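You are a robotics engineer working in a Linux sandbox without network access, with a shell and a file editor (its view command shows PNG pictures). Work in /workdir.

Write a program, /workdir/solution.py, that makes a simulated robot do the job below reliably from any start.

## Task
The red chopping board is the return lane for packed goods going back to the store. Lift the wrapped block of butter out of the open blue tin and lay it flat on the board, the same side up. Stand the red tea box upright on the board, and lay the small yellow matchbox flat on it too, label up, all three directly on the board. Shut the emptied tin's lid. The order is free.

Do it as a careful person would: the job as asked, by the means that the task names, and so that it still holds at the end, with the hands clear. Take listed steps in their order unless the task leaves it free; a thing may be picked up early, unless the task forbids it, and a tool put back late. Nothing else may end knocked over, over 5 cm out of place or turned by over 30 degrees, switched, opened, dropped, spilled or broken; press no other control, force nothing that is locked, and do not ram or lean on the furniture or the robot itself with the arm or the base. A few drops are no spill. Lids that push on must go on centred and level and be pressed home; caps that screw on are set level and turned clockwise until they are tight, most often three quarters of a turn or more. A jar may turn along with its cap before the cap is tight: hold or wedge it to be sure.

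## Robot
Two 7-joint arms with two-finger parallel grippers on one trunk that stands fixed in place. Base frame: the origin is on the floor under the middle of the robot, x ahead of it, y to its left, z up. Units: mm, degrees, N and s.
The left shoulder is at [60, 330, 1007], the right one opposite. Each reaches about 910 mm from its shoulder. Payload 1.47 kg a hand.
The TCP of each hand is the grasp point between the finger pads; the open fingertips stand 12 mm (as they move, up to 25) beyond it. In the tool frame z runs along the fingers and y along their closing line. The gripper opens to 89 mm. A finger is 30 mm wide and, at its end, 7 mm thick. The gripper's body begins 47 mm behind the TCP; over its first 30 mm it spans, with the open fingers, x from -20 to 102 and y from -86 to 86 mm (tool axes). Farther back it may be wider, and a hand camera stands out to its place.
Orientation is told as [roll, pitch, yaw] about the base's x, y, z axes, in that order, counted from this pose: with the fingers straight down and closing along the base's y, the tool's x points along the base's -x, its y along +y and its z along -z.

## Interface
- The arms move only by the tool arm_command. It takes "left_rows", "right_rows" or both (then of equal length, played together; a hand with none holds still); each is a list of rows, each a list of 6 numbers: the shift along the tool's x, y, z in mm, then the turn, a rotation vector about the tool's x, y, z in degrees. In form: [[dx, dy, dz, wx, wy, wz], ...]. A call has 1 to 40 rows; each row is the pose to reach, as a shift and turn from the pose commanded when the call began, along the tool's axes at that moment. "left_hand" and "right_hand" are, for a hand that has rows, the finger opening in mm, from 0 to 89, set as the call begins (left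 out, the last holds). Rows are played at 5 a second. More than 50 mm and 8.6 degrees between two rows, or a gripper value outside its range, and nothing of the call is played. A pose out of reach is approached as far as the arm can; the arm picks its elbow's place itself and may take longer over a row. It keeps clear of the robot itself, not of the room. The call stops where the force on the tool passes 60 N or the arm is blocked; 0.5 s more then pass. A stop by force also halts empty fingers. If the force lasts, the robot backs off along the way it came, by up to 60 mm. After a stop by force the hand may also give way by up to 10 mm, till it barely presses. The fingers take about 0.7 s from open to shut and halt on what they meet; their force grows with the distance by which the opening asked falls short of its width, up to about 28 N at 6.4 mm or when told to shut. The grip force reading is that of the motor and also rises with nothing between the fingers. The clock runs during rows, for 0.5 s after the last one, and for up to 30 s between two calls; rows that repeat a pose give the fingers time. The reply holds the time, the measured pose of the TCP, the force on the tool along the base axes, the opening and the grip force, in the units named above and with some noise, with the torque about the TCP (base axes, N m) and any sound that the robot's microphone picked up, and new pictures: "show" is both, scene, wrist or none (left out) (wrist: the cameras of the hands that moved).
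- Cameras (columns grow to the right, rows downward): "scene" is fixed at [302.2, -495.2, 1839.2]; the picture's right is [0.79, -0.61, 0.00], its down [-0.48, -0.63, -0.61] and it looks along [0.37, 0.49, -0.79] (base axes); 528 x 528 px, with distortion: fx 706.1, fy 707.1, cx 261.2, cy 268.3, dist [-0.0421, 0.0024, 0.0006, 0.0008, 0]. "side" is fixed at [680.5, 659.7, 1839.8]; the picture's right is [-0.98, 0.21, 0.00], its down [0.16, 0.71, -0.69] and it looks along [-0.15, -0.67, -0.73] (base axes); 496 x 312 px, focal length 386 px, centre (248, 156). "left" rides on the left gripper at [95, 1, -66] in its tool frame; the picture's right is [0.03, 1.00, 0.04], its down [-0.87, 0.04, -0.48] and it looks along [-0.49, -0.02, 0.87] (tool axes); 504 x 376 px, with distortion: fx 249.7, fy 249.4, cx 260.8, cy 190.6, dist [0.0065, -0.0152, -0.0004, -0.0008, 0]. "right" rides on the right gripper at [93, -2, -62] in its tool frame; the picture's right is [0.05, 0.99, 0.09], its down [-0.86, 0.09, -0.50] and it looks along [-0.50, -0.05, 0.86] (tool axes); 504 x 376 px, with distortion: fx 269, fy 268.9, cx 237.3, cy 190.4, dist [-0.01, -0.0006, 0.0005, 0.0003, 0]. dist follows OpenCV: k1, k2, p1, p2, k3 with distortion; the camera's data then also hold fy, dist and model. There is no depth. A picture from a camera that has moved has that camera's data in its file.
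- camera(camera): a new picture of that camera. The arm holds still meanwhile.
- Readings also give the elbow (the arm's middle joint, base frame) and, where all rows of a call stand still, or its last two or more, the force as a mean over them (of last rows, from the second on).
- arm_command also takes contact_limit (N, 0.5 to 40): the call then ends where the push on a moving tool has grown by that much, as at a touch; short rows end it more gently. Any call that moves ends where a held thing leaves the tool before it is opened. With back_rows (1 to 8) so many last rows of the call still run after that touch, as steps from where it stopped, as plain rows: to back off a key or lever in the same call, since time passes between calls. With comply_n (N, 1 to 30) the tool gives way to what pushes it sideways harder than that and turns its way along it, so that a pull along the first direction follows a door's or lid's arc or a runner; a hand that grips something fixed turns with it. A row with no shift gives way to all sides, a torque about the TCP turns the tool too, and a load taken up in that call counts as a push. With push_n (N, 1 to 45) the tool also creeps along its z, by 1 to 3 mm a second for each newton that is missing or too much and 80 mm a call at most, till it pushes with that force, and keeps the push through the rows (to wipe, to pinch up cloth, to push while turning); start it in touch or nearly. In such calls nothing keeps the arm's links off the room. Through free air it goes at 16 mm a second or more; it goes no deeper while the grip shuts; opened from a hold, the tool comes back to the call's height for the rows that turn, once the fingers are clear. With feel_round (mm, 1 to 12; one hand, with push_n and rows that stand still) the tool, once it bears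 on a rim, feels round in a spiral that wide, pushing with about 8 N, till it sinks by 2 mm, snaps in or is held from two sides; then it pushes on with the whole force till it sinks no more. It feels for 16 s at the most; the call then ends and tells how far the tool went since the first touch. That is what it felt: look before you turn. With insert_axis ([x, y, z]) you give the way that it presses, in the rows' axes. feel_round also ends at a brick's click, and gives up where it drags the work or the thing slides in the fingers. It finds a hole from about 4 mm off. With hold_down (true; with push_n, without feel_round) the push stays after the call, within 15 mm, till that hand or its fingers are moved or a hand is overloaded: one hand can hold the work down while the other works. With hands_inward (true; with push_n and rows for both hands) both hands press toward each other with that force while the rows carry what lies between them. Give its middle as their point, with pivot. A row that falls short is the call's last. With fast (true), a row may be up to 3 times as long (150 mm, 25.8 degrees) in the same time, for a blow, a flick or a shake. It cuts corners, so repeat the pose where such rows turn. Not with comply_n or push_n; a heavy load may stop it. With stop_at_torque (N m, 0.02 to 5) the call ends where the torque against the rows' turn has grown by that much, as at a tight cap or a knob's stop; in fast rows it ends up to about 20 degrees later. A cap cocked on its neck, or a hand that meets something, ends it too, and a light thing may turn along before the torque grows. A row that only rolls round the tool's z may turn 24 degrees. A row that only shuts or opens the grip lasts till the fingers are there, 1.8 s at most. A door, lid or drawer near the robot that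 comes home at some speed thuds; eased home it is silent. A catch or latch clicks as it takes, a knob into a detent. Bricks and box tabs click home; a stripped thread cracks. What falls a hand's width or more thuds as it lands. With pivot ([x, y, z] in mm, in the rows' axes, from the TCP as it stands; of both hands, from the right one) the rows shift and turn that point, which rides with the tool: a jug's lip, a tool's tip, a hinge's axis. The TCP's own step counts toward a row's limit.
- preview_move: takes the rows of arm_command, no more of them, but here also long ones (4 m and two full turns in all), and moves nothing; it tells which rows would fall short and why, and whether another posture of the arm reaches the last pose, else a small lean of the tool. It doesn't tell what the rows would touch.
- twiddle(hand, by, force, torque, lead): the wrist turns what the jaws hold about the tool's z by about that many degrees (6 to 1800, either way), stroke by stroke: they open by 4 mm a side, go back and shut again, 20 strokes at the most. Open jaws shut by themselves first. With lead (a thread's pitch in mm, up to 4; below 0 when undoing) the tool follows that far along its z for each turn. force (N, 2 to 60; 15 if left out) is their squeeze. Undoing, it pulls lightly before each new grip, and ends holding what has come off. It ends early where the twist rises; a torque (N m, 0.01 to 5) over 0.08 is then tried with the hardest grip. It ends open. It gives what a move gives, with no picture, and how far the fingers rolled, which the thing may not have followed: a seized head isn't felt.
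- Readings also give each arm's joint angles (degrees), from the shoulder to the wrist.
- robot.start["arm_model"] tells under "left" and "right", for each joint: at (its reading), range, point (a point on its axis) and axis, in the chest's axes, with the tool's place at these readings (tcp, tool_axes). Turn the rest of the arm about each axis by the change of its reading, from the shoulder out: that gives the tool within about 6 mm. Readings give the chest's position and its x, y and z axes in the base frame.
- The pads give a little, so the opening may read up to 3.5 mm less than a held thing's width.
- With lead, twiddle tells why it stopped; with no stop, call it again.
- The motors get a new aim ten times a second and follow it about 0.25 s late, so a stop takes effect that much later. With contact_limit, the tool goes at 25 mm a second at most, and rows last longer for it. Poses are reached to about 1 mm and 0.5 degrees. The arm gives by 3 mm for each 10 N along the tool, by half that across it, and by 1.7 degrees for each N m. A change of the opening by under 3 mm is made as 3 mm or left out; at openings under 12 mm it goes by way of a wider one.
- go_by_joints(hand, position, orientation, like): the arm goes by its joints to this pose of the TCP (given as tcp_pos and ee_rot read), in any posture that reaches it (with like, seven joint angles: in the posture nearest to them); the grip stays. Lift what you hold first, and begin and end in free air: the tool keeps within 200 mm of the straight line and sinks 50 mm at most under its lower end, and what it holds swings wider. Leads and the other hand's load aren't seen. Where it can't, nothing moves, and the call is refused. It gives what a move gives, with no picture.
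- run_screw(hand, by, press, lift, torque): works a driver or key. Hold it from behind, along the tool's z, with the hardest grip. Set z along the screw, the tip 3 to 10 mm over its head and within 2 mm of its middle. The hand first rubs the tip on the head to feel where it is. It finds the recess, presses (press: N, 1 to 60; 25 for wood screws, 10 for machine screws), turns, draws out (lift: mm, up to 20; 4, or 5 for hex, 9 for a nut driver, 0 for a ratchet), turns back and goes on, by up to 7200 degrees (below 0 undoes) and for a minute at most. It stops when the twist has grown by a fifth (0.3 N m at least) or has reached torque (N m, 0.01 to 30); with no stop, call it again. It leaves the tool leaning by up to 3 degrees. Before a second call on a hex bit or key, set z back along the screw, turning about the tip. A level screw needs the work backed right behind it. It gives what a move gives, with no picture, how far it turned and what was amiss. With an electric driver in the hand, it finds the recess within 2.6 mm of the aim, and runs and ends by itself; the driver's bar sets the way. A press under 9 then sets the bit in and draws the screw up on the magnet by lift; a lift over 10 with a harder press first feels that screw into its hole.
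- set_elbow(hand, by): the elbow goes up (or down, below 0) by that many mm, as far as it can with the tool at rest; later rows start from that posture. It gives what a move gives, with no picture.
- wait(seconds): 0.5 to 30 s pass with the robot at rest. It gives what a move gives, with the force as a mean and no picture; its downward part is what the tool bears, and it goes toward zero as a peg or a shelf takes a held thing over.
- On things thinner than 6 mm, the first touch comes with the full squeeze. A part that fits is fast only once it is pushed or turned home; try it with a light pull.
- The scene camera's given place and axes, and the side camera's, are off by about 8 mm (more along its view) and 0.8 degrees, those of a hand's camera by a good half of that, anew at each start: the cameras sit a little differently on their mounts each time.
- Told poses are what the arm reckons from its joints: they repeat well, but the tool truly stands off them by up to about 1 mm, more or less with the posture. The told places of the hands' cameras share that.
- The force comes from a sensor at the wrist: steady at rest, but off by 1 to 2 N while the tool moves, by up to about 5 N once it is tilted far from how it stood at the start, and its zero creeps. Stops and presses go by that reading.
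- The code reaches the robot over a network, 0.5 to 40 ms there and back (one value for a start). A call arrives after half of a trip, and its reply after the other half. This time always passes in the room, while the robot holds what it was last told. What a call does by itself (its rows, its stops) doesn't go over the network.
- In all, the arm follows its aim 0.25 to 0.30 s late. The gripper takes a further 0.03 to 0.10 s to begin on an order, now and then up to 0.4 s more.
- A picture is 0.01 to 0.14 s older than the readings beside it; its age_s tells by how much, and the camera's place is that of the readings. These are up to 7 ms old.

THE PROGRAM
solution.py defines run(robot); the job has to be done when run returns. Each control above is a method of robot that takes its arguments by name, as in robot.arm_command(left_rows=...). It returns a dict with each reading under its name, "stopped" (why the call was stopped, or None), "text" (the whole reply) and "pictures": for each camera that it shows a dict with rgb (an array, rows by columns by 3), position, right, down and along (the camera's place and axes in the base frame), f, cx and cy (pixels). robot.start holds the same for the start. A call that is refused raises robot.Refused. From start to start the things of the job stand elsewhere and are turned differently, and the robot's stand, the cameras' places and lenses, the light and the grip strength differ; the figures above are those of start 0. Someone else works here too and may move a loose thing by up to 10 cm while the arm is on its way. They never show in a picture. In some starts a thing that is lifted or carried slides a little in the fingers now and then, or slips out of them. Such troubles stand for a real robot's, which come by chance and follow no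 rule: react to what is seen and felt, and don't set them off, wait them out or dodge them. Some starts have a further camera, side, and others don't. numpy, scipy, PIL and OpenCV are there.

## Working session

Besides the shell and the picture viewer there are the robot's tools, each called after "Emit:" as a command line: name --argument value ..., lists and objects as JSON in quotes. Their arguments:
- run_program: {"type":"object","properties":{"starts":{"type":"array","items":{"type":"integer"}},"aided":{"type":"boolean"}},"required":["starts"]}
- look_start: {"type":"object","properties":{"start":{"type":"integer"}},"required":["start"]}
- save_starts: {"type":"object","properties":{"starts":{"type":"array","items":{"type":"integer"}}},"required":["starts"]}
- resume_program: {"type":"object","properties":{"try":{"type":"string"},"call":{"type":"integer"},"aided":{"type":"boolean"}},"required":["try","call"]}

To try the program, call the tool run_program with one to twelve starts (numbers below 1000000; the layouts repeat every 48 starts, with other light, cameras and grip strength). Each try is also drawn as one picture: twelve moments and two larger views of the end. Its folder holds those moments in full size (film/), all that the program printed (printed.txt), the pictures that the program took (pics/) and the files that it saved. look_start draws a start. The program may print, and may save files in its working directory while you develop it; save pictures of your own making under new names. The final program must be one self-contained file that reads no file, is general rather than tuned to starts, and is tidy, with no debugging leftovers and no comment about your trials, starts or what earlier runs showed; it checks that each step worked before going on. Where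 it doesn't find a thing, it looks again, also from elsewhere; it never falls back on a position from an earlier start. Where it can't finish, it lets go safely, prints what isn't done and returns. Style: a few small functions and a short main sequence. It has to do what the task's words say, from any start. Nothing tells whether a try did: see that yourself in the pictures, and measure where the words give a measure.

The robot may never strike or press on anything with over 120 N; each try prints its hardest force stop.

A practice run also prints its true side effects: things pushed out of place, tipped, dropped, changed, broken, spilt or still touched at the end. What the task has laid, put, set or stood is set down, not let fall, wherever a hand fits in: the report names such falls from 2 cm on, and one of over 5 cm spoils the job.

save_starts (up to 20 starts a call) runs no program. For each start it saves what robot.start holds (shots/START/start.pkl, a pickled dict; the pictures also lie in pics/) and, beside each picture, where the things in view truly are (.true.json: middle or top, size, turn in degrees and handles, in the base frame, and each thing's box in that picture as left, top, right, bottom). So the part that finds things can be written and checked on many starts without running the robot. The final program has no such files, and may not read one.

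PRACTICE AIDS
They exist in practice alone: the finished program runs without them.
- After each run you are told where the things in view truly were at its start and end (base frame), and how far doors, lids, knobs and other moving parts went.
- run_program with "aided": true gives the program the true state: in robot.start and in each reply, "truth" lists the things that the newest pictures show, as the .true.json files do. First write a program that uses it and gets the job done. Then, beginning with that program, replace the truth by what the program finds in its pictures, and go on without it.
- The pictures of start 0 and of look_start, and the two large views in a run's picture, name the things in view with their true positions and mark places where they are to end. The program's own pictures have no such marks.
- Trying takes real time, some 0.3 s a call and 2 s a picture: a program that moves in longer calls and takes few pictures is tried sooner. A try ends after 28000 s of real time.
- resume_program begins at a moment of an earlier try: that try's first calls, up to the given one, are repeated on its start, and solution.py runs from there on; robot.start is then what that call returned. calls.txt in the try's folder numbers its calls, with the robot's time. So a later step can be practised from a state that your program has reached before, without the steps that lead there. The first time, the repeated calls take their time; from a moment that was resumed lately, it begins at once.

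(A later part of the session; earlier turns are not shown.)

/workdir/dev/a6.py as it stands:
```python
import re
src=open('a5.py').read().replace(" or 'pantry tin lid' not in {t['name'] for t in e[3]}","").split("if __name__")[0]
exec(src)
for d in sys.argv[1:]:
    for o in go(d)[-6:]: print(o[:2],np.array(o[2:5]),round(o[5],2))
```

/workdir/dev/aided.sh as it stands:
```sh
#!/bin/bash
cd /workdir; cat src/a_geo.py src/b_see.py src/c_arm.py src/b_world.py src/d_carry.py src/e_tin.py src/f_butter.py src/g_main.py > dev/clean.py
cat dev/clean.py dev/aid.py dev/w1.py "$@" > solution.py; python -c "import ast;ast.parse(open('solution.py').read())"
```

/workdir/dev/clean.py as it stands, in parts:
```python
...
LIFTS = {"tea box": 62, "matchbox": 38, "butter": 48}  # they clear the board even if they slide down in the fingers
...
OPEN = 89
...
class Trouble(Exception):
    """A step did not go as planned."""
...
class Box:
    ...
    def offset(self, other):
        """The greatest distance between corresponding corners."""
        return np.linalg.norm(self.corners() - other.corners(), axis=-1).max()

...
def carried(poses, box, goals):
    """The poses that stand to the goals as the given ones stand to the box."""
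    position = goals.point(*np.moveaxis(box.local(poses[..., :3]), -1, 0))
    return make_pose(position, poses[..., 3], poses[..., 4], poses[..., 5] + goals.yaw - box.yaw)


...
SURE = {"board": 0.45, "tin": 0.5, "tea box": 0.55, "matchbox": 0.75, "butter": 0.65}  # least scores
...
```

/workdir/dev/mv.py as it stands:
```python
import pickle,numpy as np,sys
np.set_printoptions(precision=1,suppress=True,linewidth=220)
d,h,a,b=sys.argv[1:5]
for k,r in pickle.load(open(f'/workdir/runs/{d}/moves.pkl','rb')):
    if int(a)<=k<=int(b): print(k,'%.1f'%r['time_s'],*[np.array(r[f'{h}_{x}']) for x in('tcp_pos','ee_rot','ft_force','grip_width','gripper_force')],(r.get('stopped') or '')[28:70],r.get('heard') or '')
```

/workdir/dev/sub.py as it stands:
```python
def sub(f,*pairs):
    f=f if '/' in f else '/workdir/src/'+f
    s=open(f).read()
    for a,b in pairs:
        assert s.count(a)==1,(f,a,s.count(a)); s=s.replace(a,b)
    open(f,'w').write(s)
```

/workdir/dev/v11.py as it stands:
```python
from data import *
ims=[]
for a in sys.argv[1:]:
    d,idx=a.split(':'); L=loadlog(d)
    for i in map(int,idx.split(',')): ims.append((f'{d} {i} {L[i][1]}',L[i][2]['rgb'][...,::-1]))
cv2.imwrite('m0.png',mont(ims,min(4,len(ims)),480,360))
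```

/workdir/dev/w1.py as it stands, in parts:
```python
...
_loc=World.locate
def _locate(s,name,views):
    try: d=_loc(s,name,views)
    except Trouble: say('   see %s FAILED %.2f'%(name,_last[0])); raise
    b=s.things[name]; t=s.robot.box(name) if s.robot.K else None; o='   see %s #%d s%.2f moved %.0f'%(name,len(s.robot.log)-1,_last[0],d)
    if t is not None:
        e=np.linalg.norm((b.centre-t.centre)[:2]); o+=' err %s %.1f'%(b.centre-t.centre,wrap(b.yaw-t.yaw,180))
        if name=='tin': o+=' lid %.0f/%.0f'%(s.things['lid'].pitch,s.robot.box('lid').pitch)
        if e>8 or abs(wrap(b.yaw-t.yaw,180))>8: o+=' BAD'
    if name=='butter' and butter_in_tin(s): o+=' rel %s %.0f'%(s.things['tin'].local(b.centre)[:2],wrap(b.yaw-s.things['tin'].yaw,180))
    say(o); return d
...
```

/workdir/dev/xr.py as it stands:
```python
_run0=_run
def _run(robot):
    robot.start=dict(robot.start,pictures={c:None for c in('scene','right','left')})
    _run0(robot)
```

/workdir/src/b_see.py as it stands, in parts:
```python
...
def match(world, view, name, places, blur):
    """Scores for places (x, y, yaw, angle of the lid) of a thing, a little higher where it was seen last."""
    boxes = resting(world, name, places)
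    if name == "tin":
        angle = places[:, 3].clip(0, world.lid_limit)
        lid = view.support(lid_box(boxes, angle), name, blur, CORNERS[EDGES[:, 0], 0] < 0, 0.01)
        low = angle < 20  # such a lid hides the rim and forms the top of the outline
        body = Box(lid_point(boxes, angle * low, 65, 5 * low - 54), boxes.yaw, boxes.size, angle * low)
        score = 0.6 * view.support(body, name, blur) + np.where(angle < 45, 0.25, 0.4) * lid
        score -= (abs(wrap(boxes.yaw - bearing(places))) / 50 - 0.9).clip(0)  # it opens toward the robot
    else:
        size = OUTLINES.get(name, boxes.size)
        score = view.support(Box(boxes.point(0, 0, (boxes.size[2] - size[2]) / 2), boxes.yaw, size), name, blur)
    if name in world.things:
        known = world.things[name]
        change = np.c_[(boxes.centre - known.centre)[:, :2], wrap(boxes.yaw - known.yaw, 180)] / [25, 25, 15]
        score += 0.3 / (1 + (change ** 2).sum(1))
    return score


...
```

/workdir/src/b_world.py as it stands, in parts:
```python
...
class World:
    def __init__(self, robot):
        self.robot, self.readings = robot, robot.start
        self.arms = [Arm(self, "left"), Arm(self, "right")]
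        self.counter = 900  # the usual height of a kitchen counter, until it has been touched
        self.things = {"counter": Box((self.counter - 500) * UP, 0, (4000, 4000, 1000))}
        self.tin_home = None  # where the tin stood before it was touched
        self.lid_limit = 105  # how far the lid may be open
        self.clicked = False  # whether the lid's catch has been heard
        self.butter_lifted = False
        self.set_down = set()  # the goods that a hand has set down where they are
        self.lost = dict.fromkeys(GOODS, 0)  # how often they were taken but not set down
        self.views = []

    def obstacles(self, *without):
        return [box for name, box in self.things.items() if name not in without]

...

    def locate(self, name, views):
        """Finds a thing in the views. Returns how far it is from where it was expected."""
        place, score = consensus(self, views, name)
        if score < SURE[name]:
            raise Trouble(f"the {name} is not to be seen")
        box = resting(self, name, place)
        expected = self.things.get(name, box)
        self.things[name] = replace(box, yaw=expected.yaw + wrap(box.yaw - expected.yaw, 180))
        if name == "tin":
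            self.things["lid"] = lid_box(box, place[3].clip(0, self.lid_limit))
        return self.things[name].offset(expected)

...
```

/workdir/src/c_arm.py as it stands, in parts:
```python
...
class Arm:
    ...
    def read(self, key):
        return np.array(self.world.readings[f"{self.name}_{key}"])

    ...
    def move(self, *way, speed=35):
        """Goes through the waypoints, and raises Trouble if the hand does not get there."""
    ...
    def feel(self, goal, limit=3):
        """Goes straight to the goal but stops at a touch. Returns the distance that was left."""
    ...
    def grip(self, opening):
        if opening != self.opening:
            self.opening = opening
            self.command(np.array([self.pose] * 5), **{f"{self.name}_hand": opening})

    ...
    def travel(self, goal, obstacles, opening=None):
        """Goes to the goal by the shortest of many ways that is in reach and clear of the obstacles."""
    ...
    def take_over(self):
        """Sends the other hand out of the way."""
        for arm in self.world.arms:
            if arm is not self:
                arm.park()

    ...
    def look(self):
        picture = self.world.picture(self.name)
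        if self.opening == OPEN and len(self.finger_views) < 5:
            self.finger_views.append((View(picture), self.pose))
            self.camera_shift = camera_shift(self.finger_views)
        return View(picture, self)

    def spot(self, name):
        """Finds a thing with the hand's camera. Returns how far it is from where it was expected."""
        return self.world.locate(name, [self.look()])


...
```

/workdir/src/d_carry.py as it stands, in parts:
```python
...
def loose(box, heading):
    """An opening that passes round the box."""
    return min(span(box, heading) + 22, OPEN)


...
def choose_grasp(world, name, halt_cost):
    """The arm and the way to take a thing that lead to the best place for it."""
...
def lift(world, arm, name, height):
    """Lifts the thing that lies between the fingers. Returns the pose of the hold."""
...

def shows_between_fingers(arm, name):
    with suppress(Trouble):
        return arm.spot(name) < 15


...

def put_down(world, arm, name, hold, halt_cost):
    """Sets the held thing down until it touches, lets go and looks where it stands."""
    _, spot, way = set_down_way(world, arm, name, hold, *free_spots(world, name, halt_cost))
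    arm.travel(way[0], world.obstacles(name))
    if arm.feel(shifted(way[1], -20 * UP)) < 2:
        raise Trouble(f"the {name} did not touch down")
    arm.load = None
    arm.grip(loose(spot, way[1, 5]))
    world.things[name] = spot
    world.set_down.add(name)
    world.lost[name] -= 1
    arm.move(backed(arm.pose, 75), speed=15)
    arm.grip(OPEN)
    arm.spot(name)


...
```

```bash
cd /workdir/dev; python - <<'E'
from sub import sub
s=open('/workdir/src/d_carry.py').read()
a=s.index('def shows_between_fingers'); b=s.index('def put_down')
s=s[:a]+'''def check_between_fingers(world, arm, name):
    """Looks once more from close by. Little shows from there, so the same place is not doubted twice."""
    box, doubted = world.things[name], world.doubted
    world.doubted = box
    if not (doubted and doubted.offset(box) < 15) and arm.spot(name) > 15:
        raise Trouble(f"the {name} has been moved")
    world.doubted = None


def pick_up(world, name, halt_cost):
    """Takes a thing from the counter or the board. Returns the arm and the pose of its hold."""
    for _ in range(4):
        arm, way = choose_grasp(world, name, halt_cost)
        box = world.things[name]
        arm.take_over()
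        arm.travel(way[0], world.obstacles(), OPEN)
        if arm.spot(name, strictness=0.2) < 25:
            way = carried(way, box, world.things[name])
            arm.move(way[0])
            arm.grip(loose(world.things[name], way[0, 5]))
            if arm.feel(way[1]) > 4:
                raise Trouble(f"the fingers did not get round the {name}")
            check_between_fingers(world, arm, name)
            return arm, lift(world, arm, name, LIFTS[name])
    raise Trouble(f"the {name} does not stay in its place")


'''+s[b:]
open('/workdir/src/d_carry.py','w').write(s)
sub('c_arm.py',("def spot(self, name):","def spot(self, name, strictness=0):"),("locate(name, [self.look()])","locate(name, [self.look()], strictness)"))
sub('b_world.py',("def locate(self, name, views):","def locate(self, name, views, strictness=0):"),("score < SURE[name]:","score < SURE[name] + strictness:"),
("""        self.views = []
""","""        self.doubted = None  # a thing that did not show between the fingers
        self.views = []
"""))
sub('/workdir/dev/w1.py',("def _locate(s,name,views):","def _locate(s,name,views,*k):"),("d=_loc(s,name,views)","d=_loc(s,name,views,*k)"))
E
./aided.sh dev/xr.py; cd ..; grep -n -B3 -A3 "see tin.*s0.5[57]" runs/100_start163/trace.txt runs/087_start96/trace.txt | cut -c1-130; python dev/mv.py 100_start170 right 186 193;  python dev/mv.py 100_start170 right 224 233; python dev/mv.py 100_start170 right 270 278
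```

```text
runs/100_start163/trace.txt-61-   see tin #29 s1.15 moved 1 err [ 0.3 -0.4 -0.6] 0.4 lid 105/105
runs/100_start163/trace.txt-62-fold_lid right t=423 call 194
runs/100_start163/trace.txt-63-lower_lid right t=433 call 198
runs/100_start163/trace.txt:64:   see tin #30 s0.55 moved 34 err [ 2.7 -0.  -0.6] 0.5 lid 0/42
runs/100_start163/trace.txt-65-   see tin #31 s0.67 moved 4 err [ 4.6 -2.3 -0.6] 0.1 lid 41/42
runs/100_start163/trace.txt-66-lower_lid right t=458 call 210
runs/100_start163/trace.txt-67-   see tin #32 s1.03 moved 5 err [ 0.5  0.2 -0.6] 0.3 lid 5/3
--
runs/087_start96/trace.txt-84-put_down left butter t=455 call 209
runs/087_start96/trace.txt-85-   see tin #49 s1.16 moved 6 err [ 0.3 -1.3 -0.5] 0.2 lid 104/102
runs/087_start96/trace.txt-86-fold_lid right t=491 call 225
runs/087_start96/trace.txt:87:   see tin #50 s0.57 moved 39 err [ 7.2 -1.2 -0.5] 0.2 lid 40/42
runs/087_start96/trace.txt-88-   see tin #51 s0.76 moved 1 err [ 6.8 -1.7 -0.5] 0.3 lid 41/42
runs/087_start96/trace.txt-89-   see tin #52 s0.77 moved 1 err [ 6.7 -2.1 -0.5] -0.0 lid 41/42
runs/087_start96/trace.txt-90-   heard click
186 399.0 [589.7 -52.8 980.5] [  -0.1   30.  -177.9] [ 0.1 -1.4 -2.9] 50.4 9.4  
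187 401.2 [675.7 -41.5 980.4] [  -0.5   30.  -178.1] [ 0.2 -1.2  0.3] 47.2 0.0 ): the held thing left the tool; the comma 
188 402.4 [675.7 -41.5 980.2] [  -0.5   30.1 -178.1] [ 0.  -1.3  0.3] 47.2 0.1  
189 403.6 [675.7 -41.5 980.2] [  -0.5   30.1 -178.1] [ 0.  -1.2  0.2] 47.2 0.1  
190 405.4 [675.7 -41.5 980.2] [  -0.5   30.1 -178.1] [-0.1 -1.3  0.2] 63.2 0.1  
191 407.1 [ 675.   -41.4 1057. ] [  -0.5   30.1 -178.1] [ 0.2 -0.9  0.3] 63.2 0.0  
192 410.7 [ 430.7 -350.2 1240.4] [   0.1   45.1 -165.1] [ 0.1 -2.   0.3] 63.2 0.0  
193 412.4 [ 430.9 -349.4 1240.3] [   0.1   45.  -165.1] [ 0.2 -1.9  0.3] 88.8 0.1  
224 472.1 [623.4 -47.2 933.1] [  -0.1   29.8 -175.4] [-0.6 -1.1  1.4] 50.4 8.8  
225 473.3 [623.4 -47.1 933.1] [  -0.1   29.8 -175.4] [-0.3 -0.7  1.1] 50.4 9.5  
226 474.5 [623.4 -47.1 933.1] [  -0.1   29.8 -175.4] [-0.2 -0.6  1.1] 50.4 9.1  
227 476.0 [623.  -47.2 981.4] [  -0.2   29.7 -175.5] [ 0.4 -1.   0.5] 46.7 0.1 ): the held thing left the tool; the comma 
228 477.2 [623.1 -47.2 981.5] [  -0.2   29.7 -175.5] [ 0.4 -1.3  0.3] 46.7 0.0  
229 478.4 [623.1 -47.2 981.5] [  -0.2   29.7 -175.5] [ 0.4 -1.   0.2] 46.7 0.1  
230 480.1 [623.1 -47.2 981.5] [  -0.2   29.7 -175.5] [ 0.3 -1.1  0.3] 62.1 0.0  
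231 481.9 [ 623.1  -46.8 1056.3] [  -0.1   29.6 -175.5] [ 0.1 -1.  -0.1] 62.1 0.1  
232 485.3 [ 429.7 -351.3 1240. ] [   0.    45.  -165.1] [ 0.4 -2.   0.6] 62.1 0.2  
233 487.1 [ 429.7 -351.1 1239.8] [   0.    45.  -165.1] [ 0.5 -1.7  0.6] 88.8 0.0  
270 552.7 [582.3   0.1 933. ] [   0.1   30.1 -178.7] [ 0.9 -0.5  0.5] 49.9 10.9  
271 553.9 [582.3   0.1 933.1] [   0.1   30.1 -178.7] [-0.1 -1.1  0.3] 49.9 10.2  
272 555.4 [582.1   0.2 980.5] [   0.    30.  -178.8] [ 0.2 -1.   0.5] 46.1 0.0 ): the held thing left the tool; the comma 
273 556.6 [582.1   0.2 980.5] [   0.    30.  -178.7] [ 0.1 -1.   0.4] 46.1 0.0  
274 557.8 [582.1   0.1 980.5] [   0.    30.  -178.7] [ 0.1 -1.   0.4] 46.1 0.0  
275 559.6 [582.1   0.1 980.5] [   0.    30.  -178.7] [ 0.1 -1.1  0.3] 62.1 0.2  
276 561.4 [ 582.     0.2 1056.6] [   0.1   29.9 -178.7] [ 0.  -1.2  0.3] 62.1 0.0  
277 564.7 [ 429.9 -350.4 1239.1] [  -0.1   45.  -165. ] [ 0.2 -1.7  0.5] 62.1 0.1  
278 566.7 [ 429.8 -350.6 1239.3] [  -0.1   45.  -165.1] [ 0.3 -1.7  0.7] 88.8 0.0  
```

```bash
cd /workdir; python dev/mv.py 100_start163 right 190 216; cat dev/tinpos.py; python dev/tinpos.py 100 097 2>&1 | tail -30; cd dev; python v11.py 100_start163:29,30,31,32
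```

```text
190 414.4 [ 461.5 -494.  1116.6] [  33.4    0.  -128.2] [ 0.5 -0.1 -0.4] 41.6 0.1  
191 415.4 [ 462.5 -495.3 1118.7] [  20.2    0.  -128.2] [0.3 0.  0.3] 41.6 0.1  
192 417.4 [ 462.6 -495.5 1120.9] [  20.8    0.1 -128.2] [ 0.2 -0.1  3.4] 10.8 28.0  
193 420.7 [ 485.4 -523.3 1101.7] [  35.1    0.1 -127.1] [ 0.3 -0.4  2.7] 10.4 28.1  
194 422.9 [ 485.8 -522.6 1100. ] [  34.3    0.1 -127.1] [ 0.6 -0.1 -0.3] 60.0 0.1  
195 424.3 [ 453.9 -496.9 1148.2] [  34.9    0.1 -127.7] [ 0.7 -0.2 -0.2] 60.0 0.0  
196 427.0 [ 477.4 -515.9 1106.7] [  35.2    0.1 -127.2] [ 0.2  0.1 -0.1] 60.0 0.0  
197 431.6 [ 418.8 -472.  1014.1] [  34.9   -0.4 -127.2] [ 0.3 -0.1  0. ] 60.0 0.1  
198 432.9 [ 418.5 -471.9 1073.6] [  34.9   -0.4 -127.2] [ 0.2  0.  -0.3] 60.0 0.1  
199 438.3 [ 425.1 -520.8 1090.1] [ -0.1  34.1 142.7] [ 0.4  0.  -0.4] 60.0 0.1  
200 439.1 [ 426.5 -520.3 1089. ] [  0.   34.1 142.8] [ 0.6  0.2 -0.3] 60.0 0.1  
201 440.8 [ 426.5 -520.3 1089. ] [  0.   34.1 142.8] [0.3 0.1 0.1] 88.8 0.1  
203 442.3 [ 453.4 -539.9 1089.2] [  0.   33.7 142.8] [0.5 0.1 0.2] 88.8 0.0  
205 448.1 [ 419.  -558.4 1132.6] [-35.2  -0.1  53.2] [ 0.5  0.  -0.4] 88.8 0.2  
206 448.8 [ 419.5 -557.7 1132.4] [-34.8  -0.1  52.5] [ 0.5  0.  -0.2] 88.8 0.1  
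207 450.8 [ 419.6 -557.8 1132.4] [-34.7  -0.1  52.5] [ 0.3  0.  -0.4] 60.0 0.0  
208 453.3 [ 442.7 -576.7 1092.2] [-35.    0.3  52.8] [ 0.4  0.  -0.3] 60.0 0.0  
209 456.9 [ 406.9 -548.5 1013.4] [-35.   -0.2  52.9] [0.8 0.1 0.2] 60.0 0.3  
210 458.5 [ 405.7 -548.2 1073.2] [-35.   -0.2  52.9] [ 0.6 -0.1 -0.2] 60.0 0.1  
211 463.8 [ 455.9 -541.7 1089.6] [ -0.1  34.2 142.8] [ 0.5 -0.1 -0.3] 60.0 0.1  
212 464.6 [ 454.9 -541.1 1089.8] [ -0.2  34.3 142.8] [ 0.1 -0.4 -0.4] 60.0 0.0  
213 466.6 [ 454.6 -541.6 1089.6] [  0.4  34.3 143.1] [ 0.1  0.2 -0.1] 88.8 0.1  
215 468.6 [ 459.1 -546.2 1087.1] [ -0.1   9.7 142.8] [ 0.3 -0.4 -0.1] 88.8 0.0  
216 470.8 [ 459.1 -546.1 1086.9] [ -0.1   9.7 142.8] [0.4 0.  0. ] 0.0 22.6  
import pickle,numpy as np,sys,glob
np.set_printoptions(precision=0,suppress=True,linewidth=220)
for d in sorted(sum((glob.glob(f'/workdir/runs/{a}' if '_' in a else f'/workdir/runs/{a}_*') for a in sys.argv[1:]),[])):
    try: log=pickle.load(open(d+'/log.pkl','rb'))
    except Exception: continue
    last=None; o=[]; home=None
    for i,(n,c,p,tr,K,r) in enumerate(log):
        L=K.get('pantry tin lid')
        if not L: continue
        ax=np.array(L['axis']); yaw=np.arctan2(ax[1],ax[0])-np.pi/2; cen=complex(*L['pivot'][:2])-65*np.exp(1j*yaw)
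        if home is None: home=(cen,yaw)
        rel=(cen-home[0])*np.exp(-1j*home[1]); v=np.array([rel.real,rel.imag,(np.degrees(yaw-home[1])+180)%360-180,L['now']])
        if last is None or abs(v-last).max()>2: o.append('#%d(%.0f,%.0f,%.0f|%.0f)'%(i,*v)); last=v
    print(d.split('/')[-1],*o)
097_start144 #0(0,0,0|89) #19(-71,-1,-1|89) #20(-71,-1,-1|101) #38(-37,-1,0|-0) #41(-1,-0,0|-0)
097_start146 #0(0,0,0|87) #19(-80,2,-2|87) #20(-80,2,-2|101) #24(-79,10,-1|105) #31(-15,2,-1|-0)
097_start149 #0(0,0,0|78) #19(-80,2,-1|78) #20(-80,2,-1|101) #21(-76,5,-2|101) #22(-68,8,-2|105) #23(-66,9,-2|105) #38(-12,1,-1|-0)
097_start152 #0(0,0,0|81) #29(-76,1,0|81) #30(-76,1,0|101) #33(-78,-0,0|102) #40(-12,2,0|-0)
097_start153 #0(0,0,0|77) #19(-70,1,-1|77) #20(-70,1,-1|102) #27(-12,-1,-1|-0)
097_start154 #0(0,0,0|100) #19(-70,2,-1|100) #28(-13,2,-1|-0)
097_start155 #0(0,0,0|87) #19(-77,-0,0|87) #20(-77,-0,0|102) #21(-75,1,-1|105) #41(-9,2,0|-0)
097_start156 #0(0,0,0|81) #19(-79,2,-1|81) #20(-79,2,-1|102) #23(-78,1,-1|105) #33(-29,2,0|3) #35(-2,1,0|3)
097_start157 #0(0,0,0|81) #19(-72,0,0|81) #20(-72,0,0|102) #26(-10,1,-1|-0)
097_start158 #0(0,0,0|93) #19(-65,-1,-0|93) #20(-65,-1,-0|102) #21(-66,-0,0|105) #28(-11,0,-0|-0)
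097_start159 #0(0,0,0|92) #19(-76,0,0|92) #20(-76,0,0|102) #23(-73,2,-1|102) #24(-68,4,-3|105) #30(-13,-1,-1|-0)
097_start160 #0(0,0,0|82) #31(-83,1,-1|82) #32(-83,1,-1|102) #48(-11,-0,-1|-0)
100_start156 #0(0,0,0|81) #19(-79,3,-2|81) #20(-79,3,-2|102) #23(-79,3,-2|105) #25(-77,2,-1|105) #34(-34,2,-1|4) #35(-34,2,-1|-0) #37(-1,1,-1|-0)
100_start161 #0(0,0,0|97) #29(-68,-1,1|97) #30(-68,-1,1|103) #36(-14,-1,1|3) #37(-13,-1,1|-0)
100_start162 #0(0,0,0|80) #29(-76,-0,-1|80) #30(-76,-0,-1|102) #32(-74,1,-1|105) #39(-11,1,0|4) #40(-10,1,0|-0)
100_start163 #8(0,0,0|104) #19(-72,-0,0|104) #21(-75,7,0|105) #30(21,0,0|42) #32(21,0,0|3) #39(22,1,0|-0)
100_start164 #0(0,0,0|98) #89(-68,2,-1|98) #91(-68,2,-1|101) #97(-22,1,-2|4) #98(-22,1,-2|-0)
100_start165 #0(0,0,0|100) #19(-69,1,-1|100) #21(-68,1,-1|102) #26(-13,1,-1|3) #27(-12,1,-1|-0)
100_start166 #0(0,0,0|89) #19(-69,-0,1|89) #20(-69,-0,1|102) #27(-16,2,1|3) #28(-15,1,1|-0)
100_start167 #0(0,0,0|85) #19(-64,1,-2|85) #21(-64,1,-2|102) #28(-13,4,-1|3) #29(-13,4,-1|-0)
100_start168 #0(0,0,0|85) #20(-68,-0,0|85) #21(-68,-0,0|102) #28(-10,-0,-1|3) #29(-10,-0,-1|-0)
100_start169 #0(0,0,0|104) #21(-75,-3,0|105) #28(-15,-0,-1|3) #29(-14,-0,-1|-0)
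100_start170 #0(0,0,0|102) #29(-79,-3,1|103) #69(-12,-1,1|3) #70(-7,-2,1|-0)
100_start171 #0(0,0,0|103) #19(-69,1,1|103) #26(-13,-0,1|3) #27(-13,1,0|-0)
```

View /workdir/dev/m0.png

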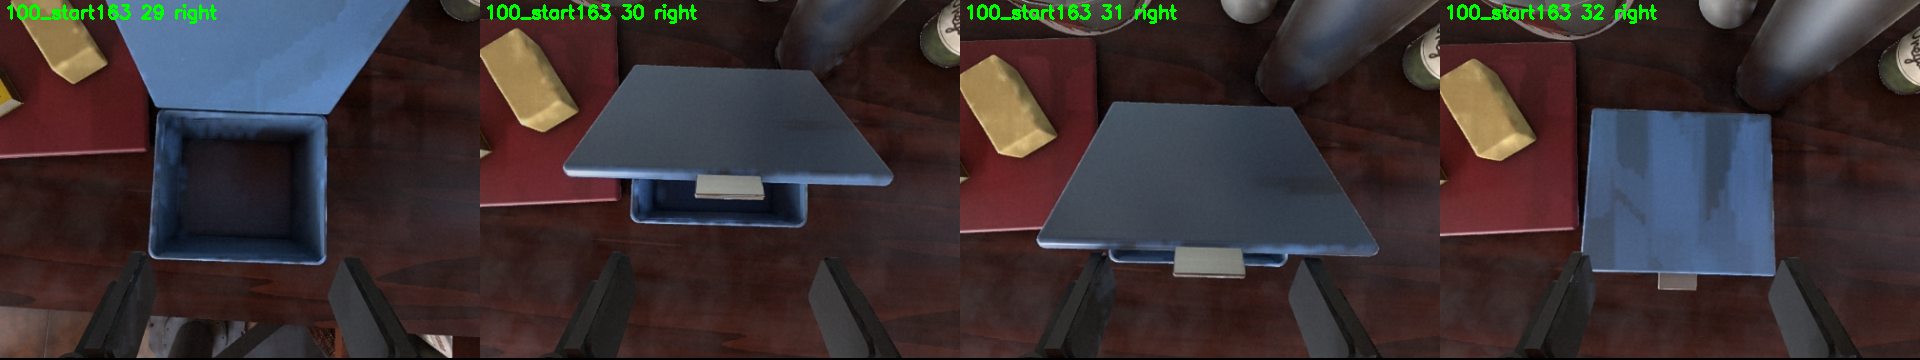

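```bash
cd /workdir/dev; python - <<'E'
from sub import sub
sub('b_see.py',("np.where(angle < 45, 0.25, 0.4) * lid","np.where(low, 0.25, 0.4) * lid"))
E
./aided.sh; python a6.py 100_start163 087_start96; time python a3.py $(cd ../runs; ls -d 097* 100* 089*)
```

```text
('100_start163', 29) [105.  105.    0.7] 1.06
('100_start163', 30) [41.7 40.   6.2] 0.85
('100_start163', 31) [41.7 40.6  6.3] 0.73
('100_start163', 32) [3.3 5.2 0.8] 0.97
('100_start163', 33) [3.3 2.1 2.2] 1.01
('100_start163', 34) [3.3 2.  2. ] 1.01
('087_start96', 110) [-0.   1.5  1. ] 0.96
('087_start96', 119) [-0.   2.2  1.4] 0.96
('087_start96', 120) [-0.   1.6  0.9] 0.97
('087_start96', 121) [-0.   2.1  1.5] 0.96
('087_start96', 122) [-0.   1.7  0.9] 0.96
('087_start96', 123) [-0.   2.1  1.3] 0.96
36
089_start118 looks 4 cup: 9mm -0deg
089_start120 looks 4 lid 70/85
089_start121 looks 4 lid 88/104
089_start122 looks 4 cup: 8mm 0deg lid 72/102
089_start123 looks 4 tin: 14mm 1deg matchbox: 11mm -0deg
089_start124 looks 4 lid 55/85
089_start125 looks 4 tin: 8mm -0deg
089_start126 looks 4 lid 87/96
089_start127 looks 4 tea box: 10mm 2deg cup:False/True
089_start128 looks 4 board: 10mm 0deg cup: 12mm 0deg
097_start146 looks 4 tin: 10mm -0deg board: 11mm 0deg
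097_start149 looks 4 cup: 9mm -0deg
097_start152 looks 4 matchbox: 9mm 0deg
097_start155 looks 4 board: 9mm 1deg
097_start157 looks 4 tin: 9mm -2deg cup: 17mm -0deg
097_start158 looks 4 tin: 11mm -1deg board: 8mm -0deg cup:False/True
097_start160 looks 4 tin: 8mm -0deg board: 8mm -0deg tea box: 9mm 0deg cup: 8mm 0deg
100_start161 looks 4 tin: 10mm 1deg
100_start162 looks 4 board: 8mm -0deg cup: 13mm -0deg
100_start163 looks 4 cup:False/True
100_start164 looks 4 board: 11mm -0deg matchbox: 13mm -0deg cup: 13mm -0deg
100_start165 looks 4 cup: 28mm 0deg
100_start166 looks 4 tin: 8mm -0deg
100_start167 looks 4 tin: 14mm -2deg board: 9mm 1deg matchbox: 9mm 1deg
100_start168 looks 5
100_start169 looks 4 lid 91/104
100_start170 looks 4 cup: 18mm 0deg
100_start171 looks 4 board: 10mm 0deg matchbox: 10mm 0deg cup: 9mm -0deg lid 94/103
real	4m39.261s
user	9m7.504s
sys	0m4.954s
```

```bash
cd /workdir; ls; cat dev/aided.sh; dev/aided.sh; wc -l dev/clean.py solution.py; awk 'length>120' dev/clean.py; ls runs | tail -5
```

```text
dev
pics
runs
shots
solution.py
src
start0
#!/bin/bash
cd /workdir; cat src/a_geo.py src/b_see.py src/c_arm.py src/b_world.py src/d_carry.py src/e_tin.py src/f_butter.py src/g_main.py > dev/clean.py
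cat dev/clean.py dev/aid.py dev/w1.py "$@" > solution.py; python -c "import ast;ast.parse(open('solution.py').read())"
  1317 dev/clean.py
  1390 solution.py
  2707 total
100_start167
100_start168
100_start169
100_start170
100_start171
```

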